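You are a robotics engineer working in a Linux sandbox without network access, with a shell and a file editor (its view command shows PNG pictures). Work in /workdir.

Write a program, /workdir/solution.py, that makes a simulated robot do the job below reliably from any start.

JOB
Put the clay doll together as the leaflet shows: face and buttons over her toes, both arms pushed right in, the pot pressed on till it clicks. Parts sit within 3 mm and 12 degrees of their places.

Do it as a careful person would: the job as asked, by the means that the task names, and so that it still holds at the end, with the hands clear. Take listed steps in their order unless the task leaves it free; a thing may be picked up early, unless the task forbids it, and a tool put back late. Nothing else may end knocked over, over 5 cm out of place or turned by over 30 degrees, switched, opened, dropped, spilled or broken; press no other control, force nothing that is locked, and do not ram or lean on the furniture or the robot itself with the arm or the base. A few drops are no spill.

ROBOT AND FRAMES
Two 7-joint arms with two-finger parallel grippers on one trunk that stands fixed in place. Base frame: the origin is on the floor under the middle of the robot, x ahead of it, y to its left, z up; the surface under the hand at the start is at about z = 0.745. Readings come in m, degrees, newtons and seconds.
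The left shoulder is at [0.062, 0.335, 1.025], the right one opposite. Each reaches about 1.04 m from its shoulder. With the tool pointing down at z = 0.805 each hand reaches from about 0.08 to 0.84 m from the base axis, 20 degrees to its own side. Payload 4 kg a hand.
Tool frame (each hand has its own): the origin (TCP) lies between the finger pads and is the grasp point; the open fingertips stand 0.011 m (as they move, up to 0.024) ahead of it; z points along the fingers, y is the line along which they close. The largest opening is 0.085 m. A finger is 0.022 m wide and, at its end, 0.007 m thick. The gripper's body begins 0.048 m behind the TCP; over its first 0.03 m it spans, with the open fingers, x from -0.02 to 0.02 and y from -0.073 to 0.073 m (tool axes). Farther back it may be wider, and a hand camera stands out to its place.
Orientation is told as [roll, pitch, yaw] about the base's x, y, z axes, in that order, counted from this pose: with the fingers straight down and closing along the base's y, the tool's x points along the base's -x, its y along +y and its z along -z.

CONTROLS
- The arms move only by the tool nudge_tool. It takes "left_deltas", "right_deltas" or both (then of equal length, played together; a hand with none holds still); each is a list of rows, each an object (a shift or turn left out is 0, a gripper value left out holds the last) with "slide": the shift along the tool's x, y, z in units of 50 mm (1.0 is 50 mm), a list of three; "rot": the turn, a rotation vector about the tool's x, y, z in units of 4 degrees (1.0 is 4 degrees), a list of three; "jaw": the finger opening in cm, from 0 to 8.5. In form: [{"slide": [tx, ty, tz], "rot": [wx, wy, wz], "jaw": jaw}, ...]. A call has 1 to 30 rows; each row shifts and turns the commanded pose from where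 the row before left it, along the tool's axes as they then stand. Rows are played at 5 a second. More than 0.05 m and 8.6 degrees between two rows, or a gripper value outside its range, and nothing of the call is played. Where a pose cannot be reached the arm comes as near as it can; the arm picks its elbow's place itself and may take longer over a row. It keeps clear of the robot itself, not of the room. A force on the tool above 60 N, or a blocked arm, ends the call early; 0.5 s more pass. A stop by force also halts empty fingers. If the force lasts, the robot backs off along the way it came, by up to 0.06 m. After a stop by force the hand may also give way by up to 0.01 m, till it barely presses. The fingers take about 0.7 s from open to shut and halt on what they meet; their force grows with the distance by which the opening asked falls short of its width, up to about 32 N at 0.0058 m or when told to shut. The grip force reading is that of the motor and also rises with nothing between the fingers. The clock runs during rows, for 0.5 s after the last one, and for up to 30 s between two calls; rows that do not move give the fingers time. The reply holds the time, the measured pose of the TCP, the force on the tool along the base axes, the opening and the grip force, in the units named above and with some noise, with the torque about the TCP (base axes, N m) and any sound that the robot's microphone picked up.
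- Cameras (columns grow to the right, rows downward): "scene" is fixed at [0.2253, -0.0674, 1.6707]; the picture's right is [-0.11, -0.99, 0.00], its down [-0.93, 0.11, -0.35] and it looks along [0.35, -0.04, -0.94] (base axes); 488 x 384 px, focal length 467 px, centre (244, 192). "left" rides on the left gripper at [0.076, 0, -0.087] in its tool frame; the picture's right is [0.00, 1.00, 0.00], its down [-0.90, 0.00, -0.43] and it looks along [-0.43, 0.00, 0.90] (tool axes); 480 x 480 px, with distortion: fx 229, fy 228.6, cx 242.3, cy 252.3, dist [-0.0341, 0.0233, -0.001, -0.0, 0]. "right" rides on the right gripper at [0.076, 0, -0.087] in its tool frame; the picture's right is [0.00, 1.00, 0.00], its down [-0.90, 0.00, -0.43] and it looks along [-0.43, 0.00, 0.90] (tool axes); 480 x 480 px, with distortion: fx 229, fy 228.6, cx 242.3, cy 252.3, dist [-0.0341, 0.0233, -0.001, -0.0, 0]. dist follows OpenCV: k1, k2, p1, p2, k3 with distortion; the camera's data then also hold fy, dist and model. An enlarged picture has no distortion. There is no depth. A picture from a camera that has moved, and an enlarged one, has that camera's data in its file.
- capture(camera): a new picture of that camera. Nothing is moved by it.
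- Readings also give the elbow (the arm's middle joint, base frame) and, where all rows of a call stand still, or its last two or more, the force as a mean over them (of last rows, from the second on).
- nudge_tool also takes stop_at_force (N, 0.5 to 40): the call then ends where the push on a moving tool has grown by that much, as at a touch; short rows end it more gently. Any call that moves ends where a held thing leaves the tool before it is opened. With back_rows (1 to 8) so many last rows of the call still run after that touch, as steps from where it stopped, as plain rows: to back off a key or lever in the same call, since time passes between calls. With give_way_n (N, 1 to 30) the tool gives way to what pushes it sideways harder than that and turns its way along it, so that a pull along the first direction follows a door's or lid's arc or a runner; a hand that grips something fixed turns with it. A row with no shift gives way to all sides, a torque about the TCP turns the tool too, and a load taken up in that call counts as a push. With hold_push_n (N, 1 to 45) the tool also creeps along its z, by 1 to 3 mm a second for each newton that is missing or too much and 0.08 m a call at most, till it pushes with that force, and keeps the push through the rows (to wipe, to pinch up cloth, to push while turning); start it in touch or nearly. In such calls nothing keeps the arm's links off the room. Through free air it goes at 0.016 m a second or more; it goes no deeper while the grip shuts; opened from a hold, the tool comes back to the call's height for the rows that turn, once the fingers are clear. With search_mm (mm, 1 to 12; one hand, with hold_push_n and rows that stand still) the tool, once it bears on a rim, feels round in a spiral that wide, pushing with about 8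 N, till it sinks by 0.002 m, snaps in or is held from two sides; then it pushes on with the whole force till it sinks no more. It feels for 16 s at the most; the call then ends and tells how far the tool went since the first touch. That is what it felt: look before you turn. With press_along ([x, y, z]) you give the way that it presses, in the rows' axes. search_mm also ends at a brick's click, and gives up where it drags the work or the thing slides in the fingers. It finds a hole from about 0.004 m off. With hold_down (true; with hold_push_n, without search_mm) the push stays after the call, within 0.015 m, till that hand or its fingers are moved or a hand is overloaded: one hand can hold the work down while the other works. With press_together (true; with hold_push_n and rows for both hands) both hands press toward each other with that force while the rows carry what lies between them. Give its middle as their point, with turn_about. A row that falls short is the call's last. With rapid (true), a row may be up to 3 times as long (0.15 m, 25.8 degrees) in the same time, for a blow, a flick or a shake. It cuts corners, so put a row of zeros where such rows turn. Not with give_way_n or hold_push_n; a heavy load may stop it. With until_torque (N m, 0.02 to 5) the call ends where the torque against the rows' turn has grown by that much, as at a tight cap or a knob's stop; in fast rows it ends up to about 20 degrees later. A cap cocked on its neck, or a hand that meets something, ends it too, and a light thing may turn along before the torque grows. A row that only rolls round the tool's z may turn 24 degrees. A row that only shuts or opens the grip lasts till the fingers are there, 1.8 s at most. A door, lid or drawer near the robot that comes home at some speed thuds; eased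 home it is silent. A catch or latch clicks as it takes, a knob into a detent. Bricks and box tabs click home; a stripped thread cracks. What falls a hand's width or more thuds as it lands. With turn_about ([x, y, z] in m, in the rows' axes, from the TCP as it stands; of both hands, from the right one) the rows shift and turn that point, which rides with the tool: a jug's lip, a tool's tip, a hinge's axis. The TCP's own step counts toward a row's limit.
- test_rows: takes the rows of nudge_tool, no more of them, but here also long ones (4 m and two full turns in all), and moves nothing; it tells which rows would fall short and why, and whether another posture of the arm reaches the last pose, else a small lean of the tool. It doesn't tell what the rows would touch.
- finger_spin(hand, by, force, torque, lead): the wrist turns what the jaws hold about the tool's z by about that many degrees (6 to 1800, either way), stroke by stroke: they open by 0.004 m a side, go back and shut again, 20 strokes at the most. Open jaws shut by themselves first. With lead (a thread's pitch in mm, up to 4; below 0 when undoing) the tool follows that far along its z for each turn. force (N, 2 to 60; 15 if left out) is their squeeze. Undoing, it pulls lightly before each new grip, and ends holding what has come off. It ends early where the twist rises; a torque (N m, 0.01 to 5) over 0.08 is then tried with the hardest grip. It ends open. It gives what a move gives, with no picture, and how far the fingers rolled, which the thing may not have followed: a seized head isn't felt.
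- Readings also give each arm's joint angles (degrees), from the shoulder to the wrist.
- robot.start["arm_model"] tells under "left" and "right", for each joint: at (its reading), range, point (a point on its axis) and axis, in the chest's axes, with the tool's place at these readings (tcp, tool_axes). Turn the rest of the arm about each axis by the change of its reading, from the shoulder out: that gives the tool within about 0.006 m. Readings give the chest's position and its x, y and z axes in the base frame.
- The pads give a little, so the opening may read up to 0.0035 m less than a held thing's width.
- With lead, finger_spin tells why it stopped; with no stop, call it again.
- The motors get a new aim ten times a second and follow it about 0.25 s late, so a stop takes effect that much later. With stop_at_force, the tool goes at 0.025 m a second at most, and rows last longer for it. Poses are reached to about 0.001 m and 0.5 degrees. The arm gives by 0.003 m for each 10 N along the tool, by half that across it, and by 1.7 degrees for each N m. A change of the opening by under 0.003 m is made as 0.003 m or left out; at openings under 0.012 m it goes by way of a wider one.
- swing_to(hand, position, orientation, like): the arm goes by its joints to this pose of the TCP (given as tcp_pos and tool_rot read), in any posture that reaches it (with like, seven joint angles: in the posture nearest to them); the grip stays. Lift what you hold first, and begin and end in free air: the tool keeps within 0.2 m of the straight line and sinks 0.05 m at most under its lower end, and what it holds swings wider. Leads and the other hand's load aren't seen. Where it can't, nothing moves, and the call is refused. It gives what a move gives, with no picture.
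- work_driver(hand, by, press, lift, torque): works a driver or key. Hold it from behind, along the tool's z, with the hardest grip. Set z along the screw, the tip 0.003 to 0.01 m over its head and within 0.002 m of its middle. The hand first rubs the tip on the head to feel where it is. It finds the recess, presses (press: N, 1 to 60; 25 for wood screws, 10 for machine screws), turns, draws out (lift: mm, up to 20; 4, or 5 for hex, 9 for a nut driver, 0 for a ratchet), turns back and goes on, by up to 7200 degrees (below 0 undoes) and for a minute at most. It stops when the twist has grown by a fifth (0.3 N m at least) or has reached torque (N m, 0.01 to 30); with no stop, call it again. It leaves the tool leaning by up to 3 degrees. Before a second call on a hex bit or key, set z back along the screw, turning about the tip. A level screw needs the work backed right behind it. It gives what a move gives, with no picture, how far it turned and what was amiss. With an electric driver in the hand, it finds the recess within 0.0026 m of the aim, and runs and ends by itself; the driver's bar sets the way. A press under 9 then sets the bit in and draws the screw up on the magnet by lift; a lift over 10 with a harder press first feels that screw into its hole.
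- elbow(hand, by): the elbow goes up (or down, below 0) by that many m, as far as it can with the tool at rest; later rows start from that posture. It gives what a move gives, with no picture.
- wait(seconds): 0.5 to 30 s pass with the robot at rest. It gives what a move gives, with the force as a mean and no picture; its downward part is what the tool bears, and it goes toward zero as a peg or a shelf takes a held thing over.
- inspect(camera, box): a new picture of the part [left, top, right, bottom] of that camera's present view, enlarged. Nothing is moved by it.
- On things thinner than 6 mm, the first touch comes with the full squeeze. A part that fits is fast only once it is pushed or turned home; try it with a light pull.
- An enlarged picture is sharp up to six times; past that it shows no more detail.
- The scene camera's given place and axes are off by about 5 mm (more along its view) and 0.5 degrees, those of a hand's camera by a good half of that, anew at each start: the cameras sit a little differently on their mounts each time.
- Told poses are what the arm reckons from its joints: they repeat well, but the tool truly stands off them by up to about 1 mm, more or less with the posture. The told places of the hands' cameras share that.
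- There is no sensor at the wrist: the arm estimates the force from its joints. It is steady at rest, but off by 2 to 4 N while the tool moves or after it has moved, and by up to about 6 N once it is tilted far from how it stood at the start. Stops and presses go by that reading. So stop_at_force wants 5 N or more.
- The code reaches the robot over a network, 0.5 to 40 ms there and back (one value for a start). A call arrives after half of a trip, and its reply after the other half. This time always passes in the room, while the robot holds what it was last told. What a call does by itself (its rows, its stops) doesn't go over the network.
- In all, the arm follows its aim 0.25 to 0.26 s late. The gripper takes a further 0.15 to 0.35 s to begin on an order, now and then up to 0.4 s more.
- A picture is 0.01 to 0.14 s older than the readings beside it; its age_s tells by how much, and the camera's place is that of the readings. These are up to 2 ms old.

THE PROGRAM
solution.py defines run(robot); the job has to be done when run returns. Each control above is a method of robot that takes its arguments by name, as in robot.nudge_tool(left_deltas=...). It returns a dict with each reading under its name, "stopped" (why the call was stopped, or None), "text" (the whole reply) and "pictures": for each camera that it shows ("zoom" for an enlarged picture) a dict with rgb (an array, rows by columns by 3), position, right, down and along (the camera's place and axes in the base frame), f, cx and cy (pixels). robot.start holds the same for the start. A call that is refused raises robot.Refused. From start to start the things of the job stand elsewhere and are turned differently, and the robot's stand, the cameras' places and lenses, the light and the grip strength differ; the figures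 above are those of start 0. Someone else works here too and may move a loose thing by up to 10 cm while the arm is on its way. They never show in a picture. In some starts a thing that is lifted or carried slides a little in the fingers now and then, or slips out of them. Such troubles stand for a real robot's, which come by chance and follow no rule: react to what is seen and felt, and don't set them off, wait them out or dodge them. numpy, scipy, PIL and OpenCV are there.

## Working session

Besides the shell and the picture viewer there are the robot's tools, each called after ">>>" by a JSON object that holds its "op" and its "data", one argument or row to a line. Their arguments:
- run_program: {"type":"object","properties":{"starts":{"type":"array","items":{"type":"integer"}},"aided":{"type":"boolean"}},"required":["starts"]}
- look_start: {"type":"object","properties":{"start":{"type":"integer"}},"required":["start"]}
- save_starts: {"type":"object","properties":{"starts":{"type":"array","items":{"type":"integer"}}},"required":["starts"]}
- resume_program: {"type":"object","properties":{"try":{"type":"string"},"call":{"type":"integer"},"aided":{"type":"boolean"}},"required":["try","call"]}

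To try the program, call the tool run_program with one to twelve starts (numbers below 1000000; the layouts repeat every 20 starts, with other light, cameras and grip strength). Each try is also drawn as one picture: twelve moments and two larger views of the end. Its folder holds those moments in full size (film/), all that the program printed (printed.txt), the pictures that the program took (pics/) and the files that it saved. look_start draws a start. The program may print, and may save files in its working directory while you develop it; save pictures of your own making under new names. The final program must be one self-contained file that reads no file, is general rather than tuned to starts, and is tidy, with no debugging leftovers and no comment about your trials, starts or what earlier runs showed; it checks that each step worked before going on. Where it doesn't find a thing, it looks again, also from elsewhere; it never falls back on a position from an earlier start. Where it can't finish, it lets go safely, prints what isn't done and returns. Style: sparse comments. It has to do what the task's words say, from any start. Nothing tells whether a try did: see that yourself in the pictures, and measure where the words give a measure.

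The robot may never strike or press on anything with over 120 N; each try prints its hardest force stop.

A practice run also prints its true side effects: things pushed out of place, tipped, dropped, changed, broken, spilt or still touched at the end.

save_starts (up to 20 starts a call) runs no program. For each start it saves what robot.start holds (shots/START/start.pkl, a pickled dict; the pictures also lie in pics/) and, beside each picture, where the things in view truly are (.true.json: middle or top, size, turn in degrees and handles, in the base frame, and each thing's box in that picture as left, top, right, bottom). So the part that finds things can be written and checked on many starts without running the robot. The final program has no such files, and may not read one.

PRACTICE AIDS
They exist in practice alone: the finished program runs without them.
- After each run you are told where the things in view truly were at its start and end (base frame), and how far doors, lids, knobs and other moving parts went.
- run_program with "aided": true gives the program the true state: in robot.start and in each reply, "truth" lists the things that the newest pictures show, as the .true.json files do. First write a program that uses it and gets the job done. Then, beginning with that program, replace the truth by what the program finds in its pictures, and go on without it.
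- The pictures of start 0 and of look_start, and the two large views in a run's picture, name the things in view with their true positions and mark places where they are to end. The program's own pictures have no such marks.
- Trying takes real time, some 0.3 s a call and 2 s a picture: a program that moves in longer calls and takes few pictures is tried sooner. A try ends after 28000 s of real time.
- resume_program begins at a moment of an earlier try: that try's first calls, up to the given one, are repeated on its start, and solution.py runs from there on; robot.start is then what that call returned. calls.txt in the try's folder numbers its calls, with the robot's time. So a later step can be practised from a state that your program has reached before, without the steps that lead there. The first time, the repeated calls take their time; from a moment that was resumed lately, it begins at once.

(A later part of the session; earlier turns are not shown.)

```bash
cd /workdir && wc -l src/*.py && ls runs | tail -8
```

```text
   85 src/a_head.py
   75 src/b_kin.py
  127 src/c_mesh.py
  149 src/d_shapes.py
  341 src/e_vision.py
   85 src/f_parts.py
  272 src/g_robot.py
  238 src/h_find.py
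  202 src/i_take.py
  254 src/j_fit.py
 1828 total
013_start0
014_start0
015_start0
016_start0
017_start0
018_start0
019_start0
020_start0
```

```bash
cd /workdir && cat src/a_head.py src/b_kin.py src/f_parts.py src/g_robot.py
```

```text
"""Assembles the clay doll: skirt, belt, bodice, necklace, head, pad, pot, then both arms."""
from contextlib import suppress
from copy import copy
from functools import cached_property, lru_cache
from itertools import product, takewhile

import cv2
import numpy as np
from scipy.interpolate import CubicSpline
from scipy.spatial import cKDTree
from scipy.spatial.transform import Rotation

MM = 1e-3
EX, EY, EZ = np.eye(3)
TOOL_DOWN = np.diag([-1.0, 1.0, -1.0])
HANDS = ("left", "right")
TABLE = 0.745


class Trouble(Exception):
    """A step did not work; it may be tried again."""


# ---------------------------------------------------------------- poses

def unit(v):
    v = np.asarray(v, float)
    return v / np.maximum(np.linalg.norm(v, axis=-1, keepdims=True), 1e-12)


def pose(p=(0, 0, 0), R=None):
    T = np.eye(4)
    T[:3, 3] = p
    if R is not None:
        T[:3, :3] = R
    return T


def turn(axis, degrees):
    return Rotation.from_rotvec(unit(axis) * np.radians(degrees)).as_matrix()


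def inv(T):
    return pose(-T[:3, :3].T @ T[:3, 3], T[:3, :3].T)


def apply(T, points):
    return np.asarray(points, float) @ T[:3, :3].T + T[:3, 3]


def shifted(T, by):
    return pose(T[:3, 3] + by, T[:3, :3])


def backed(T, by):
    return T @ pose(-by * EZ)


def rotvec(R):
    return Rotation.from_matrix(R).as_rotvec()


def twist(x):
    return pose(x[:3], Rotation.from_rotvec(x[3:]).as_matrix())


def gap(A, B):
    """Distance (m) and angle (degrees) between two poses."""
    return np.linalg.norm(A[:3, 3] - B[:3, 3]), np.degrees(np.linalg.norm(rotvec(A[:3, :3].T @ B[:3, :3])))


def between(A, B, step, degrees):
    """Evenly spaced poses on the straight way from A (left out) to B."""
    d, a = gap(A, B)
    n = int(max(1, np.ceil(d / step), np.ceil(a / degrees)))
    w = rotvec(A[:3, :3].T @ B[:3, :3])
    return [pose(A[:3, 3] + (B[:3, 3] - A[:3, 3]) * k / n, A[:3, :3] @ Rotation.from_rotvec(w * k / n).as_matrix())
            for k in range(1, n + 1)]


def aim(azimuth, tilt, flipped=False):
    """Tool axes for fingers that lean from straight down toward an azimuth; flipped puts the camera on top."""
    R = turn(EZ, azimuth) @ turn(EY, -tilt) @ TOOL_DOWN
    return R @ turn(EZ, 180) if flipped else R


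# ---------------------------------------------------------------- kinematics

EASY_POSTURES = np.radians([[-5, 40, -18, 90, 0, 65, roll] for roll in (-100, 10, 110)])


class Chain:
    """One arm's kinematics, for many postures (radians) at a time. Elbow and wrist stay bent, and to one side."""

    def __init__(self, model, chest):
        self.home = np.radians(model["at"])
        self.low, self.high = np.radians(np.array(model["range"]) + [8, -8]).T
        self.low[[3, 5]] = np.radians([30, 12])
        self.points = apply(chest, model["point"])
        self.axes = unit(np.array(model["axis"]) @ chest[:3, :3].T)
        self.tool = chest @ pose(model["tcp"], Rotation.from_matrix(np.array(model["tool_axes"]).T).as_matrix())
        self.skew = np.cross(np.eye(3)[None], self.axes[:, None])
        self.side = np.sign(self.points[0, 1])

    def forward(self, q):
        """Tool axes, tool place, and each joint's place and axis."""
        d = (np.atleast_2d(q) - self.home)[:, :, None, None]
        steps = np.eye(3) + np.sin(d) * self.skew + (1 - np.cos(d)) * (self.skew @ self.skew)
        R, p = np.tile(np.eye(3), (len(d), 1, 1)), np.zeros((len(d), 3))
        points, axes = [], []
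        for j in range(7):
            points.append(R @ self.points[j] + p)
            axes.append(R @ self.axes[j])
            R = R @ steps[:, j]
            p = points[-1] - R @ self.points[j]
        return R @ self.tool[:3, :3], R @ self.tool[:3, 3] + p, np.stack(points, 1), np.stack(axes, 1)

    def solve(self, goals, seeds):
        """For each goal a posture near its seed, and whether that reaches it."""
        q, busy = np.array(seeds, float), np.arange(len(seeds))
        for _ in range(22):
            R, p, points, axes = self.forward(q[busy])
            miss = np.hstack([goals[busy, :3, 3] - p, 0.3 * rotvec(goals[busy, :3, :3] @ R.transpose(0, 2, 1))])
            Jt = np.concatenate([np.cross(axes, p[:, None] - points), 0.3 * axes], 2)
            eager = Jt * np.array([1, 1, 1, 1, 3, 3, 3])[:, None]
            dq = (eager @ np.linalg.solve(Jt.transpose(0, 2, 1) @ eager + 2e-4 * np.eye(6), miss[..., None]))[..., 0]
            dq *= np.minimum(1, 0.5 / (np.abs(dq).max(1, keepdims=True) + 1e-9))
            q[busy] = np.clip(q[busy] + dq, self.low, self.high)
            busy = busy[np.linalg.norm(miss, axis=1) > 5e-4]
            if not len(busy):
                break
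        return q, ~np.isin(np.arange(len(q)), busy)

    def strain(self, q):
        """Low for postures with the elbow up, the wrist clear of the trunk and all joints far from their ends."""
        joints = self.forward(q)[2]
        elbow, wrist = joints[:, 3], joints[:, 5]
        margins = np.degrees(np.minimum(q - self.low, self.high - q))
        return ((np.maximum(0, [30, 30, 30, 15, 40, 20, 40] - margins) ** 2).sum(1) / 400
                + 60 * np.maximum(0, self.points[1, 2] + 0.15 - elbow[:, 2]) ** 2
                + 60 * np.maximum(0, 0.2 - self.side * elbow[:, 1]) ** 2
                + 40 * np.maximum(0, -self.side * wrist[:, 1]) ** 2
                + 400 * np.maximum(0, 0.27 - wrist[:, 0]) ** 2)

    def postures(self, goals):
        """The easiest posture for each goal, and its strain; that is infinite where the goal is out of reach."""
        n, m = len(goals), len(EASY_POSTURES)
        q, reached = self.solve(np.repeat(goals, m, 0), np.tile(EASY_POSTURES, (n, 1)))
        strain = np.where(reached, self.strain(q), np.inf).reshape(n, m)
        return q.reshape(n, m, 7)[np.arange(n), strain.argmin(1)], strain.min(1)

    def sweep(self, first, last):
        """The tool's poses while the joints go evenly from one posture to another."""
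        R, p, _, _ = self.forward(np.linspace(first, last, int(np.abs(last - first).sum() / 0.04) + 2))
        poses = [pose(p[0], R[0])]
        for T in map(pose, p, R):
            distance, angle = gap(poses[-1], T)
            if distance > 0.02 or angle > 5:
                poses.append(T)
        return poses[1:]

# ---------------------------------------------------------------- the doll's parts

class Thing:
    """A shape and its pose in the base frame; the pose doesn't count while the thing is lost."""

    def __init__(self, name, mesh, spacing=2.5 * MM, T=None):
        self.name, self.mesh, self.T = name, mesh, T
        self.cloud = mesh.cloud(spacing)
        self.turns, self.lost = 1, T is None

    @property
    def centre(self):
        return apply(self.T, self.mesh.centre)

    @property
    def points(self):
        return apply(self.T, self.cloud)


class Part(Thing):
    """A part with its place on the doll (mm), in how many turns about z it looks alike, and how it can be pinched."""

    def __init__(self, name, mesh, place, turns, pinches):
        super().__init__(name, mesh)
        self.place, self.turns, self.pinches = np.array(place) * MM, turns, pinches
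        self.side = np.sign(place[1])
        self.snaps = bool(self.side) or name == "pot"
        self.outward = self.side * EY if self.side else EZ
        self.depth = PEG if self.side else ROD_TIP - self.place[2]
        if self.side:
            self.home = pose(np.array([50, -200 + 13 * self.side, 47.5]) * MM, turn(EX, -1.9 * self.side))
        else:
            self.home = pose(np.array([*SEATS[name], 8]) * MM)

    @cached_property
    def grips(self):
        """Tool poses in the part's frame, with their openings and their costs."""
        grips = []
        for centre, axis, width, cost, spots in self.pinches:
            hand = gripper(width * MM + 1.5 * MM)
            down = unit(np.cross(axis, np.cross(axis, EZ + 0.001 * EX)))
            for sign, angle, (across, deep, risk) in product((1, -1), range(0, 360, 12), spots):
                z = turn(axis, angle) @ down
                R = np.stack([np.cross(sign * axis, z), sign * axis, z], 1)
                G = pose(np.array(centre) * MM - R @ [across * MM, 0, fingertip(width * MM) - deep * MM], R)
                if not self.side or hand.room(apply(inv(G), self.cloud)) > -0.2 * MM:
                    grips.append((G, width * MM, cost + risk))
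        return tuple(np.array(column) for column in zip(*grips))


def make_parts():
    """The parts in the leaflet's order. A pinch: middle, axis, width, cost, and spots on the pad with their costs."""
    edge = [(7.3, 3.7, 0.6), (-7.3, 3.7, 0.6), (0, 4, 0.6)]
    inner = [(5.5, 5.5, 0.3), (-5.5, 5.5, 0.3), (0, 10, 0)]

    def round_about(height, width, spots, cost=0, step=15):
        return [((0, 0, height), turn(EZ, a) @ EX, width, cost, spots) for a in range(0, 180, step)]

    def ring(name, height, place, radius, colour, trim):
        pinches = round_about(height - 2.5, 2 * radius, edge) + round_about(height - 1.3, 2 * radius, edge, 1, 30)
        return Part(name, make_ring(radius, height, colour, trim), (0, 0, place), 4, pinches)

    def arm(name, side, limb, bangle):
        line = smooth(limb, 14)
        pinches = [((0, 6 * side, 0), turn(EY, a) @ EX, 13.7, abs(a) / 30, edge + inner) for a in (0, -20, 20)]
        for k, angle in product((7, 10), range(0, 180, 30)):
            ahead = line[k + 1] - line[k - 1]
            pinches.append((line[k], turn(ahead, angle) @ unit(np.cross(ahead, EY)), 10, 3, edge + inner))
        return Part(name, make_arm(side, limb, bangle), SOCKET * [1, side, 1] + 72 * EZ, 1, pinches)

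    bodice = [((0, 0, 19), EX, 25, 0, inner), ((0, 0, 21), EY, 33.5, 0.7, inner), ((0, 0, 16), EZ, 32, 1, inner)]
    slanted = [((0, 0, 17), turn(EZ, a) @ turn(EX, b) @ EY, 38, 0.8, inner[2:])
               for a in range(-40, 41, 20) for b in (-40, -20, 20, 40)]
    head = round_about(17, 38, inner)[3:10] + slanted + [((0, 0, 17), EZ, 34, 1, inner[2:])]
    return [Part("skirt", make_skirt(), (0, 0, 14), 4, round_about(9, 57, inner, 0, 30)),
            ring("belt", 8, 64, 14.55, "gold", beads(16, 14, 4, 1.5, "green")),
            Part("bodice", make_bodice(), (0, 0, 72), 1, bodice),
            ring("necklace", 7, 104, 11.05, "white", beads(16, 10.1, 3.5, 2.1, "white")),
            Part("head", make_head(), (0, 0, 111), 1, head),
            ring("pad", 7, 145, 12.55, "red", beads(12, 12, 3.5, 1.2, "gold")),
            Part("pot", make_pot(), (0, 0, 152.3), 24, round_about(11, 29.7, inner)),
            arm("raised arm", 1, [(0.1, 6.8, 0.1), (-0.5, 17.25, 16.4), (-1, 17, 35.4), (0, 9.55, 56.65)], (166, 175)),
            arm("lowered arm", -1, [(-2.1, -7.2, -1.2), (-0.3, -14.2, -12.7), (-6.5, -14.8, -21.9), (-15.9, -11.05, -27.75)],
                (158, 169))]

# ---------------------------------------------------------------- the robot

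class Arm:
    """One arm with its camera. Rows count from the commanded pose, so that is kept in aim."""

    def __init__(self, cell, name):
        start = cell.robot.start
        self.cell, self.name = cell, name
        self.chain = Chain(start["arm_model"][name], pose(start["chest position"], np.array(start["chest axes"]).T))
        self.side = self.chain.side
        self.rest = pose((0.45, 0.27 * self.side, 1.04), aim(-75 * self.side, 20, True))
        self.aim = self.tool
        self.lens = start["pictures"][name]
        self.mount = inv(self.tool) @ camera_pose(self.lens)
        self.trim, self.gains = np.eye(4), 1
        self.load = self.grip = self.free_force = None

    def reading(self, key):
        return np.array(self.cell.readings[f"{self.name}_{key}"], float)

    @property
    def tool(self):
        R = Rotation.from_euler("xyz", self.reading("tool_rot"), degrees=True).as_matrix()
        return pose(self.reading("tcp_pos"), R @ TOOL_DOWN)

    @property
    def joints(self):
        return np.radians(self.reading("joint angles"))

    @property
    def opening(self):
        return float(self.reading("opening"))

    @property
    def force(self):
        return self.reading("wrist_force")

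    @property
    def forearm(self):
        elbow, wrist = self.chain.forward(self.joints)[2][0, [3, 5]]
        return (np.linspace(elbow, wrist, 8)[:, None] + 0.075 * directions(40)).reshape(-1, 3)

    def rows(self, poses):
        steps = [inv(A) @ B for A, B in zip([self.aim, *poses], poses)]
        return [{"slide": (D[:3, 3] / 0.05).tolist(), "rot": (np.degrees(rotvec(D[:3, :3])) / 4).tolist()} for D in steps]

    def play(self, poses, jaw=None):
        for first in range(0, len(poses), 30):
            batch = poses[first:first + 30]
            rows = self.rows(batch)
            if jaw is not None:
                rows[0]["jaw"] = float(np.clip(100 * jaw, 0, 8.5))
            reply = self.cell.call("nudge_tool", **{f"{self.name}_deltas": rows})
            self.check(reply, batch[-1])

    def check(self, reply, goal):
        fault = reply["stopped"] or next((key for key in reply if "out of reach" in key), None)
        self.aim = self.tool if fault else goal
        if self.load and (self.opening < 3 * MM or "left the tool" in (fault or "")):
            fault = f"the {self.load.name} slipped out of the fingers"
            self.load.lost, self.load = True, None
        if fault:
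            raise Trouble(fault)

    def move(self, T, step=0.02, pause=0):
        self.play(between(self.aim, T, step, 6) + [T] * pause)

    def settle(self, T, within=0.2 * MM, tries=6):
        """Corrects the aim till the tool reads as T."""
        for _ in range(tries):
            distance, angle = gap(self.tool, T)
            if distance < within and angle < 0.25:
                break
            miss = inv(self.tool) @ T
            self.play([self.aim @ twist(0.7 * np.concatenate([miss[:3, 3], rotvec(miss[:3, :3])]))] * 2)

    def swing(self, T):
        like = self.chain.postures(T[None])[0][0]
        angles = Rotation.from_matrix(T[:3, :3] @ TOOL_DOWN).as_euler("xyz", degrees=True)
        reply = self.cell.call("swing_to", hand=self.name, position=T[:3, 3].tolist(), orientation=angles.tolist(),
                               like=np.degrees(like).tolist())
        self.check(reply, T)

    def open(self, opening):
        self.load = None
        self.play([self.aim] * 3, opening)

    def shut(self):
        self.free_force = self.force
        self.play([self.aim] * 4, 0)

    def hold(self, part):
        self.load, self.grip = part, inv(part.T) @ self.tool

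    def look(self, points=None, margin=6 * MM):
        """The whole picture, or the part of it that shows the points, enlarged."""
        if points is None:
            picture = self.cell.call("capture", camera=self.name)["pictures"][self.name]
            self.gains = white_balance(picture, self.gains)
        else:
            p = apply(inv(self.tool @ self.mount @ self.trim), points)
            scale = self.lens["f"] / np.maximum(p[:, 2:], 0.02)
            pixels = p[:, :2] * scale + [self.lens["cx"], self.lens["cy"]]
            low, high = (pixels - margin * scale).min(0), (pixels + margin * scale).max(0)
            size = len(self.lens["rgb"])
            half = int(np.clip((high - low).max() / 2, size / 12, size / 2))
            x, y = np.clip((low + high) / 2, half, size - half).astype(int).tolist()
            box = [x - half, y - half, x + half, y + half]
            picture = self.cell.call("inspect", camera=self.name, box=box)["pictures"]["zoom"]
        return View(picture, camera_pose(picture) @ self.trim, self.gains, self.cell.screens())


def white_balance(picture, otherwise):
    """Gains that give the board's felt its own colour."""
    rgb = cv2.blur(np.asarray(picture["rgb"], np.float32), (5, 5))[::3, ::3].reshape(-1, 3)
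    r, g, b = rgb.T
    felt = rgb[(r > 1.15 * g) & (b > 1.2 * g) & (r < 1.4 * b) & (g > 20)]
    return PURPLE / np.percentile(felt, 65, axis=0) if len(felt) > 200 else otherwise


class Obstacles:
    """Points that a hand has to keep clear of, over the board and the table."""

    def __init__(self, board, clouds):
        self.to_board, self.points = inv(board.T), np.vstack(clouds)

    @cached_property
    def tree(self):
        return cKDTree(self.points)

    def heights(self, points, tcp):
        """How high the points are over what lies under them. Far from the board and the fingers that may be clutter."""
        p = apply(self.to_board, points)
        off = (np.abs(p[:, :2]) - BOARD[:2]).max(1)
        cluttered = (off > 0.1) & (np.linalg.norm(points - tcp, axis=1) > 0.14)
        return p[:, 2] + BOARD[2] * (off > 3 * MM) - 0.11 * cluttered

    def room(self, T, opening, load=None):
        """The room that a hand at T has to spare; load holds points, in the tool's frame, of what it carries."""
        hand = gripper(opening)
        corners = hand.mesh.vertices
        room = (self.heights(apply(T, corners), T[:3, 3]) - 0.3 * MM + 0.05 * np.minimum(corners[:, 2], 0)).min()
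        if room > -3 * MM:
            room = min(room, hand.room(apply(inv(T), self.points)))
        if load is not None:
            points = apply(T, load)
            room = min(room, self.tree.query(points, distance_upper_bound=FAR)[0].min() - MM,
                       self.heights(points, T[:3, 3]).min())
        return room


class Cell:
    """The robot, what is known of the things around it, and ways to move among them."""

    def __init__(self, robot):
        self.robot, self.readings, self.clicks = robot, dict(robot.start), 0
        self.arms = [Arm(self, name) for name in HANDS]
        self.board, self.plinth = Thing("board", make_board()), Thing("plinth", make_plinth())
        self.board.cloud = self.board.cloud[self.board.cloud[:, 2] > MM]
        self.leaflet = Thing("leaflet", make_leaflet(), 10 * MM)
        self.parts, self.doll = make_parts(), [self.plinth]

    def call(self, control, **arguments):
        try:
            reply = getattr(self.robot, control)(**arguments)
        except self.robot.Refused as refusal:
            raise Trouble(f"{control} was refused: {refusal}") from refusal
        self.readings.update(reply)
        self.clicks += any(word in str(reply.get("heard")) for word in ("snap", "click"))
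        for arm in self.arms:
            if arm.load:
                arm.load.T = arm.tool @ inv(arm.grip)
        return reply

    def other(self, arm):
        return self.arms[arm is self.arms[0]]

    def free_hand(self, place):
        return max((arm for arm in self.arms if not arm.load), key=lambda arm: arm.side * place[1])

    def known(self):
        return [thing for thing in (self.board, self.leaflet, self.plinth, *self.parts) if not thing.lost]

    def screens(self):
        return [(thing, thing.T) for thing in self.known()] + [(gripper(arm.opening), arm.tool) for arm in self.arms]

    def obstacles(self, without=(), hand=None, more=()):
        clouds = [thing.points for thing in self.known() if thing not in without]
        if hand:
            clouds += [apply(hand.tool, gripper(hand.opening).cloud), hand.forearm]
        return Obstacles(self.board, [*clouds, *more])

    def routes(self, arm, goal):
        """Ways to a pose as lists of legs: the direct one first, then wider and wider ones."""
        start = arm.aim
        distance, angle = gap(start, goal)
        if distance < 0.1 and angle < 25:
            yield [between(start, goal, 0.015, 5)]
        lowest = min(start[2, 3], goal[2, 3])
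        for detour, rise, back in product(([], [arm.rest]), (0, 0.04, 0.08, 0.13, 0.18, 0.24, 0.3), (0, 0.05)):
            ends = [[backed(T, back)] * (back > 0) for T in (start, goal)]
            for end, T in zip(ends, (backed(start, back), backed(goal, back))):
                end += [shifted(T, (lowest + rise - T[2, 3]) * EZ)] * bool(T[2, 3] < lowest + rise)
            leaving, coming = [start, *ends[0]], [*ends[1][::-1], goal]
            here, reached = arm.chain.solve(leaving[-1][None], [arm.joints])
            stops = [*detour, coming[0]]
            postures, strains = arm.chain.postures(np.array(stops))
            if reached[0] and np.isfinite(strains).all():
                up, down = ([between(A, B, 0.02, 5) for A, B in zip(way, way[1:])] for way in (leaving, coming))
                yield up + [arm.chain.sweep(a, b) + [T] for a, b, T in zip([*here, *postures], postures, stops)] + down

    def travel(self, arm, goal):
        """Takes the hand to a pose through free air, and lets it come to rest."""
        distance, angle = gap(arm.aim, arm.tool)
        if distance > 8 * MM or angle > 3:
            arm.aim = arm.tool
        obstacles = self.obstacles([arm.load], self.other(arm))
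        load = apply(inv(arm.grip), arm.load.cloud[::4]) if arm.load else None
        ends = [(T[:3, 3], obstacles.room(T, arm.opening, load)) for T in (arm.aim, goal)]
        if ends[1][1] < -MM:
            raise Trouble(f"there is no room for the {arm.name} hand")

        def tightness(T):
            wanted = min(18 * MM, *(room + 0.1 * np.linalg.norm(T[:3, 3] - p) for p, room in ends))
            return (wanted - obstacles.room(T, arm.opening, load)) / (max(wanted, 0) + 2 * MM)

        best, route = 0.75, None
        for legs in self.routes(arm, goal):
            poses = sum(legs, [])
            passed = list(takewhile(lambda value: value < best, map(tightness, poses)))
            if len(passed) == len(poses):
                best, route = max(passed), legs
            if best < 0.3:
                break
        if not route:
            raise Trouble(f"the {arm.name} hand has no free way")
        for leg in route[:-1] + [route[-1] + [goal] * 2]:
            arm.play(leg)

    def park(self, *arms):
        for arm in arms:
            if gap(arm.aim, arm.rest)[0] > 5 * MM:
                self.travel(arm, arm.rest)
            if np.abs(arm.joints - arm.chain.postures(arm.rest[None])[0]).max() > 0.5:
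                arm.swing(arm.rest)

    def take_view(self, arm, points, dislike, keep_off=(), distance=0.19):
        """Brings a hand's camera to where it sees the points; dislike gives the cost of each line of sight.

        keep_off lists poses that the other hand is about to take."""
        other, target = self.other(arm), points.mean(0)
        axes = np.array([aim(*angles) for angles in product(range(0, 360, 15), range(5, 80, 10), (True, False))])
        sights = unit([(x, y, 1) for x in (-0.45, 0, 0.45) for y in (-0.6, -0.3, 0)])
        cameras = np.array([arm.mount[:3, 3] + d * arm.mount[:3, :3] @ sight
                            for d in (distance, 1.25 * distance, 1.6 * distance) for sight in sights])
        rays = np.einsum("nij,mj->nmi", axes, cameras - arm.mount[:3, 3])
        cost = dislike(unit(rays)) + 2 * np.linalg.norm(rays, axis=2) / distance + np.tile(4 * (1 - sights[:, 2]), 3)
        cost += 2 * np.maximum(0, arm.side * axes[:, 1, 2:])
        obstacles = self.obstacles([arm.load], other, [apply(T, gripper(other.opening).cloud) for T in keep_off])
        screens = [(gripper(other.opening), T) for T in keep_off[:1]] + [(self.leaflet, self.leaflet.T)]
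        order = np.argsort(cost.ravel())
        for first in range(0, 3000, 600):
            n, m = np.unravel_index(order[first:first + 600], cost.shape)
            poses = np.array([pose(target - R @ camera, R) for R, camera in zip(axes[n], cameras[m])])
            total = cost[n, m] + arm.chain.postures(poses)[1]
            for T in poses[np.argsort(total)[:np.isfinite(total).sum()]]:
                eye = apply(T, arm.mount[:3, 3])
                if obstacles.room(T, arm.opening) > 15 * MM and not any(
                        thing.mesh.hides(apply(inv(F), eye), apply(inv(F), points)).mean() > 0.4 for thing, F in screens):
                    return self.travel(arm, T)
        raise Trouble("there is no place to look from")
```

```bash
cd /workdir && cat src/h_find.py src/i_take.py
```

```text
# ---------------------------------------------------------------- finding things

def from_above(rays):
    return 6 * (1 + rays[..., 2])


class Lookout(Cell):
    """Finds the board, the leaflet and the parts."""

    def calibrate(self, arm):
        """Finds how the camera sits on its mount, from the fingers at three openings."""
        views, finger = [], make_finger()
        for opening in (0.016, 0.045, 0.085):
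            arm.open(opening)
            end = pose((0, arm.opening / 2, fingertip(arm.opening)))
            pads = [Thing("pad", finger, T=arm.tool @ pose(R=turn(EZ, a)) @ end) for a in (0, 180)]
            views.append(arm.look(np.vstack([pad.points for pad in pads])).of(pads))
            views[-1].screens = []
        told = views[0].T
        fit(views, [Play(views, (2.5, 2.5, 4), 0.02)], (6, 4, 2))
        for view in views:
            view.of(*zip(view.groups[0]))
        fit(views, [Play(views, (2.5, 2.5, 4), 0.02)], (2, 1, 0.5, 0.3))
        arm.trim = inv(told) @ views[0].T
        return views

    def overview(self):
        scene = self.call("capture", camera="scene")["pictures"]["scene"]
        views = [arm.look() for arm in self.arms]
        return [*views, View(scene, camera_pose(scene), white_balance(scene, 1), self.screens())]

    def find_board(self, views):
        grid = table_grid(3 * MM) + (TABLE + BOARD[2]) * EZ
        felt = np.max([lookup(view.likeness[0], view.project(grid)) for view in views], 0) > 0.3
        felt = cv2.morphologyEx(felt.astype(np.uint8), cv2.MORPH_OPEN, np.ones((5, 5)))
        count, labels, stats, _ = cv2.connectedComponentsWithStats(felt)
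        if count < 2:
            return False
        patch = grid[labels == 1 + stats[1:, cv2.CC_STAT_AREA].argmax()]
        middle, sides, angle = cv2.minAreaRect((patch[:, :2] / MM).astype(np.float32))
        if np.abs(np.sort(sides) * MM - 2 * BOARD[:2]).max() > 0.04:
            return False

        def colours_at_seats(T):
            return sum(colour_scores(part.mesh, view, view.likeness, T[None, :3, :3],
                                     apply(T @ part.home, part.mesh.centre)[None])[0]
                       for part in self.parts for view in views)

        angle += 90 * (sides[0] > sides[1])
        place = (*np.multiply(middle, MM), TABLE + BOARD[2])
        self.board.T = max((pose(place, turn(EZ, angle + a)) for a in (0, 180)), key=colours_at_seats)
        self.board.lost = False
        return True

    def find_leaflet(self, views):
        """It stands somewhere behind the board; its outline is tried at each place there."""
        results = []
        for angle in range(-24, 25, 3):
            self.leaflet.T = pose((self.board.T[0, 3] + 0.2, self.board.T[1, 3], TABLE), turn(EZ, angle))
            shifts = np.array(list(product(np.arange(-0.09, 0.1, 0.003), np.arange(-0.15, 0.15, 0.004), [0])))
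            score = np.zeros(len(shifts))
            for view in views:
                points, normals = view.reduced(2).of([self.leaflet]).outline(self.leaflet, 60)
                if len(points):
                    small = view.reduced(2)
                    edges = small.edginess(small.project(points + shifts[:, None]), normals)
                    score += (edges / (edges + 0.1)).sum(1)
            results.append((score.max(), shifted(self.leaflet.T, shifts[score.argmax()])))
        self.leaflet.T, self.leaflet.lost = best_of(results), False

    def survey(self):
        for arm in self.arms:
            arm.move(pose((arm.aim[0, 3], arm.rest[1, 3], 1.1), arm.aim[:3, :3]))
        for arm in self.arms:
            arm.swing(arm.rest)
        fingers = {arm: self.calibrate(arm) for arm in self.arms}
        for offset in ((0, 0, 0), (0, 0, 0.1), (0.1, 0.1, 0.1), (0.1, -0.1, 0.1)):
            for arm in self.arms:
                arm.move(shifted(arm.rest, offset), pause=2)
            views = self.overview()
            if self.find_board(views):
                break
        else:
            raise Trouble("the board is nowhere to be seen")
        fit([view.of([self.board]) for view in views[:2]], [Play([self.board], (10, 10, 1), (0, 0, 3))], (12, 6, 3))
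        self.find_leaflet(views)
        self.plinth.T, self.plinth.lost = self.board.T, False
        for part in self.parts:
            part.T, part.lost = self.board.T @ part.home, False
        self.inspect_kit(fingers)
        if self.plinth.lost:
            self.find_doll()
        for part in self.parts:
            if part.lost:
                with suppress(Trouble):
                    self.find(part)

    def inspect_kit(self, fingers):
        """Looks at each half of the board from two sides: for what is at its seat, and to trim the cameras."""
        seen = {arm: [] for arm in self.arms}
        for arm in self.arms:
            mine = [part for part in self.parts if (part.T[1, 3] - self.board.T[1, 3]) * arm.side > 0]
            middles = np.array([thing.centre for thing in (self.plinth, self.plinth, *mine)])
            for dislike in (from_above, lambda rays: 8 * (1 - rays @ unit([0.6, -0.6 * arm.side, -0.7]))):
                self.take_view(arm, middles, dislike, distance=0.27)
                seen[arm].append(arm.look().of([self.board]))
                seen[arm] += [arm.look(thing.points, 12 * MM).of([thing]) for thing in (self.plinth, *mine)]
            self.park(arm)
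        views, kit = sum(seen.values(), []), [self.plinth, *self.parts]
        own = {thing: [view for view in views if view.groups == [[thing]]] for thing in kit}
        for thing in kit:
            thing.lost = colouring(own[thing], thing) < 0.25
        views = [view for view in views if not view.groups[0][0].lost]
        told = {arm: fingers[arm][0].T @ inv(arm.trim) for arm in self.arms}
        plays = [Play([thing], (1, 1, 0), (0, 0, 2)) for thing in kit[:-2] if not thing.lost]
        plays.append(Play([self.board, *kit], (3, 3, 2), (0, 0, 1), self.board.T))
        plays += [Play(seen[arm] + fingers[arm], 2, 0.3) for arm in self.arms]
        plays += [Play(half, 0.5, 0.05) for arm in self.arms for half in np.array_split(seen[arm], 2)]
        fit(views + sum(fingers.values(), []), plays, (4, 2, 1, 0.5, 0.3))
        for thing in kit:
            thing.lost = not present(own[thing], thing)
        for arm in self.arms:
            arm.trim = inv(told[arm]) @ fingers[arm][0].T

    def examine(self, thing, place):
        """Looks closely at a place from two sides, and sets the thing's pose if it is there."""
        arm = self.free_hand(place)
        around = place + (thing.mesh.radius + 8 * MM) * directions(20)
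        self.park(self.other(arm))
        self.take_view(arm, around, from_above, distance=0.22)
        first = arm.look(around)
        sight = unit(place - first.T[:3, 3])
        self.take_view(arm, around, lambda rays: 40 * (rays @ sight - 0.75) ** 2 + self.in_the_way(place, rays), distance=0.22)
        views = [first, arm.look(around)]
        recognise(thing, views, place)
        thing.lost = not (present(views, thing) and -4 * MM < thing.points[:, 2].min() - TABLE < 0.04)

    def in_the_way(self, place, rays):
        """A cost for lines of sight to a place that pass through known things."""
        points = self.obstacles().points[::10] - place
        points = unit(points[np.linalg.norm(points, axis=1) > 0.03])
        return 10 * np.maximum(0, 0.3 - cKDTree(points).query(-rays)[0])

    def find(self, thing):
        """Looks for a thing all over the table, from one side after another."""
        thing.lost = True
        for x, y in ((0, 0), (0.05, 0.12), (0.05, -0.12), (-0.2, 0.15), (-0.2, -0.15)):
            self.park(*self.arms)
            if y:
                self.take_view(self.arms[y < 0], self.board.T[None, :3, 3] + (x, y, 0), from_above, distance=0.33)
            for place in sightings(thing, self.overview(), self.board):
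                with suppress(Trouble):
                    self.examine(thing, place)
                if not thing.lost:
                    return
        raise Trouble(f"the {thing.name} is nowhere to be seen")

    def doll_plays(self):
        return [Play(self.doll, (3, 3, 1), (0.02, 0.02, 3), self.plinth.T),
                *(Play([part], (0.2, 0.2, 0.2), (0.1, 0.1, 2)) for part in self.doll[1:])]

    def move_doll(self, T):
        """Sets the plinth's pose, and takes along what is on it."""
        change = T @ inv(self.plinth.T)
        for thing in self.doll:
            thing.T = change @ thing.T

    def whole_doll(self, arm, margin=6 * MM):
        return arm.look(np.vstack([thing.points for thing in self.doll]), margin).of(self.doll)

    def check_doll(self, arm):
        expected, view = self.plinth.T, self.whole_doll(arm)
        fit([view], self.doll_plays()[:1], (8, 3, 1, 0.5))
        self.plinth.lost = not present([view], self.plinth)
        if self.plinth.lost:
            self.move_doll(expected)
            raise Trouble("the doll isn't where it was")
        return view

    def find_doll(self):
        """Finds the standing doll by its colours, then which way it is turned by its outline."""
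        def likeliest(views, reach, step):
            steps = np.arange(-reach, reach + MM, step)
            shifts = np.array(list(product(steps, steps, [0])))
            score = sum(colour_scores(thing.mesh, view, view.likeness, np.tile(thing.T[:3, :3], (len(shifts), 1, 1)),
                                      thing.centre + shifts) for thing in self.doll[:2] for view in views)
            return shifted(self.plinth.T, shifts[score.argmax()])

        self.park(*self.arms)
        self.move_doll(likeliest(self.overview(), 0.15, 6 * MM))
        self.plinth.lost = False
        arm = self.free_hand(self.plinth.centre)
        self.take_view(arm, self.plinth.points[::50], lambda rays: 10 * (rays[..., 2] + 0.7) ** 2 - rays[..., 0], distance=0.26)
        view = self.whole_doll(arm, 20 * MM)
        self.move_doll(likeliest([view], 24 * MM, 2 * MM))
        fit([view], self.doll_plays()[:1], (4, 2, 1))
        T, results = self.plinth.T, []
        for angle in range(-180, 180, 10):
            self.move_doll(T @ pose(R=turn(EZ, angle)))
            fit([view], self.doll_plays()[:1], (1.5, 0.7))
            results.append((sum(agreement([view], thing) for thing in self.doll if thing.turns == 1), self.plinth.T))
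        self.move_doll(best_of(results))
        self.check_doll(arm)

    def seat(self, part):
        """The pose that a part has on the finished doll."""
        bodice = self.parts[2]
        return bodice.T @ pose(part.place - bodice.place) if part.side else self.plinth.T @ pose(part.place)

    def misfit(self, part):
        """How far a part stands out of its seat, how far beside its line, and by what angle it is turned from it."""
        T = inv(self.seat(part)) @ part.T
        out = T[:3, 3] @ part.outward
        angle = min(gap(T, pose(R=turn(EZ, 360 * k / part.turns)))[1] for k in range(part.turns))
        return out, np.linalg.norm(T[:3, 3] - out * part.outward), angle

    def engaged(self, part):
        out, aside, angle = self.misfit(part)
        return not part.lost and -3 * MM < out < part.depth and aside < 3 * MM and angle < 15

    def check_seat(self, arm, part):
        """Looks whether a part is home. If it is only part way on the doll its pose is set, else it counts as lost."""
        front, outward = self.plinth.T[:3, 0], self.plinth.T[:3, :3] @ part.outward
        part.T, part.lost = self.seat(part), False
        self.take_view(arm, part.points[::20], lambda rays: 10 * (rays @ outward + 0.15) ** 2 - 3 * rays @ front)
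        part.lost = True
        self.check_doll(arm)
        part.T = self.seat(part)
        view = arm.look(np.vstack([part.points, part.points + part.depth * outward]), 12 * MM)
        fit([view.of(self.doll + [part])], [Play([view], 1, 0)], (1.5, 0.7, 0.3))
        for out in (0, part.depth - 6 * MM):
            part.T = shifted(self.seat(part), out * outward)
            if follow([view.of([part])], part, 0.3 + 3 * np.abs(outward), 2):
                part.lost = False
                out, aside, angle = self.misfit(part)
                return abs(out) < (1.2 if part.snaps else 2) * MM and aside < 2 * MM and angle < 10
        return False

# ---------------------------------------------------------------- taking parts

SLACK = 11 * MM
STANDOFF = 35 * MM
HANDOVER_COST = 5


def can_share(grip, width, second, second_width):
    """Whether a second hand can take a part from the first."""
    if grip[:3, 2] @ second[:3, 2] > 0.2:
        return False
    to_second = inv(second) @ grip
    return all(gripper(second_width + b).room(apply(to_second, gripper(width + a).cloud)) > 1.5 * MM
               for a, b in ((0, 0), (SLACK, 0), (0, SLACK)))


class Handler(Lookout):
    """Chooses grips, picks parts up and passes them from hand to hand."""

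    def facing(self, arm, part, grips):
        """The grips, turned about the part as far as it looks alike, so that the hand comes from its own side."""
        turns = np.array([pose(R=turn(EZ, 360 * k / part.turns)) for k in range(part.turns)])
        tools = self.seat(part) @ turns[:, None] @ grips
        return turns[(arm.side * (tools[..., 1, 2] + 0.15 * tools[..., 1, 0])).argmin(0)] @ grips

    def grip_costs(self, arm, obstacles, tools, widths, way, leeway=0):
        """What it costs to come to each tool pose, to shut the fingers there and to go along a way."""
        costs = np.full(len(tools), np.inf)
        for k in np.flatnonzero(tools[:, 2, 2] < 0):
            T, width, rooms = tools[k], widths[k], []
            for place, opening in ((T, width), (T, width + SLACK), (backed(T, STANDOFF / 2), width + SLACK),
                                   (backed(T, STANDOFF), width + SLACK), (shifted(T, way / 2), width), (shifted(T, way), width)):
                rooms.append(obstacles.room(place, opening) + leeway)
                if rooms[-1] < 0:
                    break
            else:
                costs[k] = np.mean(2 / (1 + np.array(rooms) / (2 * MM)))
        free = np.flatnonzero(np.isfinite(costs))
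        if len(free):
            ends = np.array([shifted(T, way) for T in tools[free]])
            costs[free] += (arm.chain.postures(tools[free])[1] + arm.chain.postures(ends)[1]) / 2
        return costs + 3 * np.maximum(0, arm.side * tools[:, 1, 2])

    def mount_costs(self, arm, part, grips, widths, drop=1.5 * MM, leeway=0):
        seat = self.seat(part)
        outward = seat[:3, :3] @ part.outward
        tools = shifted(seat, outward * (0 if part.snaps else drop)) @ self.facing(arm, part, grips)
        costs = self.grip_costs(arm, self.obstacles([part]), tools, widths, outward * (part.depth + 10 * MM), leeway)
        return costs + 0.8 * (0.7 - tools[:, 2, 0]) ** 2

    def lowest(self, arm):
        """How near to its seat the hand can bring its part; None if the grip won't do."""
        leeway = (1 if arm.load.snaps else 0.3) * MM
        for drop in np.array([1, 2, 3, 5, 8]) * MM:
            if np.isfinite(self.mount_costs(arm, arm.load, arm.grip[None], [arm.opening], drop, leeway)[0]):
                return drop

    def in_stand(self, part):
        return part.side and gap(part.T, self.board.T @ part.home)[0] < PEG

    def way_out(self, part):
        if self.engaged(part):
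            return np.zeros(3)
        return self.board.T[:3, :3] @ part.outward * (PEG + 5 * MM) if self.in_stand(part) else 25 * MM * EZ

    def pick_costs(self, arm, part):
        grips, widths, _ = part.grips
        tools = part.T @ grips
        return self.grip_costs(arm, self.obstacles([part]), tools, widths, self.way_out(part)) + 8 * tools[:, 2, 1] ** 2

    def ranked_grips(self, part, costs):
        """Hands and grips that lead to the doll, at once or by a handover. costs are those of getting each grip."""
        grips, widths, risks = part.grips
        mounting = {arm: risks + self.mount_costs(arm, part, grips, widths) for arm in self.arms}
        choices = []
        for arm, cost in costs.items():
            choices += [(cost[k] + mounting[arm][k], arm, k) for k in cheapest(cost + mounting[arm], 40)]
            onward = mounting[self.other(arm)]
            for k in cheapest(cost + risks, 400)[::5]:
                extra = onward + 2 * (1 + grips[:, :3, 2] @ grips[k, :3, 2]) + 3 * np.abs(grips[:, :3, 1] @ grips[k, :3, 1])
                second = next((j for j in cheapest(extra, 60) if can_share(grips[k], widths[k], grips[j], widths[j])), None)
                if second is not None:
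                    choices.append((cost[k] + risks[k] + HANDOVER_COST + onward[second], arm, k))
        return [(arm, grips[k], widths[k]) for _, arm, k in sorted(choices, key=lambda choice: choice[0])]

    def grasp(self, arm, part, grip, width, play):
        """Closes in on a part while looking at it, and shuts the fingers on it."""
        arm.open(width + SLACK)
        self.travel(arm, backed(part.T @ grip, STANDOFF))
        retreat = arm.aim
        try:
            for standoff in (12 * MM, 0):
                expected = part.T
                if not follow([arm.look(part.points).of([part])], part, *play) or gap(part.T, expected)[0] > 6 * MM:
                    part.T = expected
                    raise Trouble(f"the {part.name} isn't where it was")
                arm.move(backed(part.T @ grip, standoff), 6 * MM, pause=2)
            arm.settle(part.T @ grip, 0.3 * MM, 3)
            arm.shut()
            if abs(arm.opening - width) > 5 * MM:
                raise Trouble(f"the fingers missed the {part.name}")
        except Trouble:
            part.lost = self.other(arm).load is not part
            arm.open(width + SLACK)
            arm.move(retreat, 8 * MM)
            raise

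    def let_go(self, arm):
        arm.open(arm.opening + SLACK)
        arm.move(backed(arm.aim, STANDOFF), 8 * MM)

    def pick(self, part):
        choices = self.ranked_grips(part, {arm: self.pick_costs(arm, part) for arm in self.arms})
        if not choices:
            raise Trouble(f"there is no way to take the {part.name}")
        arm, grip, width = choices[0]
        self.park(self.other(arm))
        in_stand, way = self.in_stand(part), self.way_out(part)
        self.grasp(arm, part, grip, width, ((3, 3, 0.5), 0.05 if in_stand else (0.3, 0.3, 2)))
        arm.hold(part)
        if in_stand:
            self.draw_out(arm, way)
        else:
            arm.move(shifted(arm.aim, way), 3 * MM)
        return arm

    def draw_out(self, arm, way):
        """Levels an arm that sags in its stand and draws it out. The hand yields sideways, so the board stays put."""
        level = pose(arm.load.T[:3, 3], self.board.T[:3, :3])
        arm.move(level @ inv(arm.load.T) @ arm.aim)
        for _ in range(8):
            force = arm.force - arm.free_force
            arm.move(shifted(arm.aim, way / 8 + 0.1 * MM * (force - unit(way) * (force @ unit(way)))))

    def check_load(self, arm):
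        """Finds how the part sits in the fingers; with the other hand's camera too if it has slid far."""
        arm.play([arm.aim] * 2)
        part, other = arm.load, self.other(arm)
        if not follow([arm.look(part.points).of([part])], part, 2):
            self.park(other)
            self.travel(arm, pose((0.45, 0.1 * arm.side, 1.02), aim(-90 * arm.side, 45, True)))
            around = part.centre + (part.mesh.radius + 15 * MM) * directions(20)
            self.take_view(other, around, lambda rays: 8 * (rays @ arm.tool[:3, 1]) ** 2, [arm.tool])
            views = [hand.look(around) for hand in (arm, other)]
            recognise(part, views, part.centre)
            if not present(views, part):
                self.put_down(arm)
                raise Trouble(f"the {part.name} can't be made out in the fingers")
        arm.hold(part)

    def put_down(self, arm):
        """Sets the part down on a free spot of the board."""
        part, obstacles = arm.load, self.obstacles([arm.load], self.other(arm))
        load = apply(inv(arm.grip), part.cloud)
        spots = apply(self.board.T, list(product(np.arange(-0.08, 0.09, 0.02), np.arange(-0.22, 0.23, 0.02), [0.01])))
        spots = spots[np.argsort(-obstacles.tree.query(spots)[0])[:30]]
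        axes = [aim(-90 * arm.side + a, tilt, flipped) for a, tilt, flipped in product((-30, 0, 30), (5, 25, 45), (0, 1))]
        poses = np.array([pose(spot - R @ load.mean(0) * [1, 1, 0] - ((load @ R[2]).min() + 8 * MM) * EZ, R)
                          for spot in spots for R in axes])
        costs = self.grip_costs(arm, obstacles, poses, [arm.opening] * len(poses), 25 * MM * EZ)
        for T in poses[cheapest(costs - 3 * (poses @ inv(arm.grip))[:, 2, 2] + np.linspace(0, 2, len(poses)), 1)]:
            self.travel(arm, shifted(T, 25 * MM * EZ))
            arm.move(T, 4 * MM)
            self.let_go(arm)
            part.lost = True

    def meeting(self, arm, grip, width):
        """A pose of the held part in which both hands can have it, or None."""
        other, part = self.other(arm), arm.load
        R = Rotation.random(8000, np.random.default_rng(0)).as_matrix()
        ease = sum(R @ G[:3, 2] @ unit([-0.1, -hand.side, -0.7]) for hand, G in ((arm, arm.grip), (other, grip)))
        places = [(x, self.board.T[1, 3] / 2, z) for x in (0.42, 0.5) for z in (0.87, 0.94, 1.02)]
        poses = np.array([pose(place - M @ part.mesh.centre, M) for M in R[np.argsort(-ease)[:60]] for place in places])
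        costs = arm.chain.postures(poses @ arm.grip)[1] + other.chain.postures(poses @ grip)[1] + 8 * poses[:, 2, 3]
        obstacles = self.obstacles([part])
        return next((T for T in poses[cheapest(costs, 100)] if obstacles.room(T @ arm.grip, arm.opening) > 20 * MM
                     and obstacles.room(T @ grip, width + SLACK) > 20 * MM), None)

    def hand_over(self, arm):
        other, part = self.other(arm), arm.load
        costs = [2 * grip[:3, 2] @ arm.grip[:3, 2] if can_share(arm.grip, arm.opening, grip, width) else np.inf
                 for grip, width in zip(*part.grips[:2])]
        for _, grip, width in self.ranked_grips(part, {other: np.array(costs)})[:20]:
            place = self.meeting(arm, grip, width)
            if place is not None:
                break
        else:
            self.put_down(arm)
            raise Trouble(f"there is no way to pass the {part.name} on")
        self.park(other)
        self.travel(arm, place @ arm.grip)
        self.check_load(arm)
        self.grasp(other, part, grip, width, (1.5, 1))
        self.let_go(arm)
        other.load, other.grip = part, grip
        self.park(arm)
        self.check_load(other)


def cheapest(costs, count):
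    return np.argsort(costs)[:min(count, np.isfinite(costs).sum())]
```

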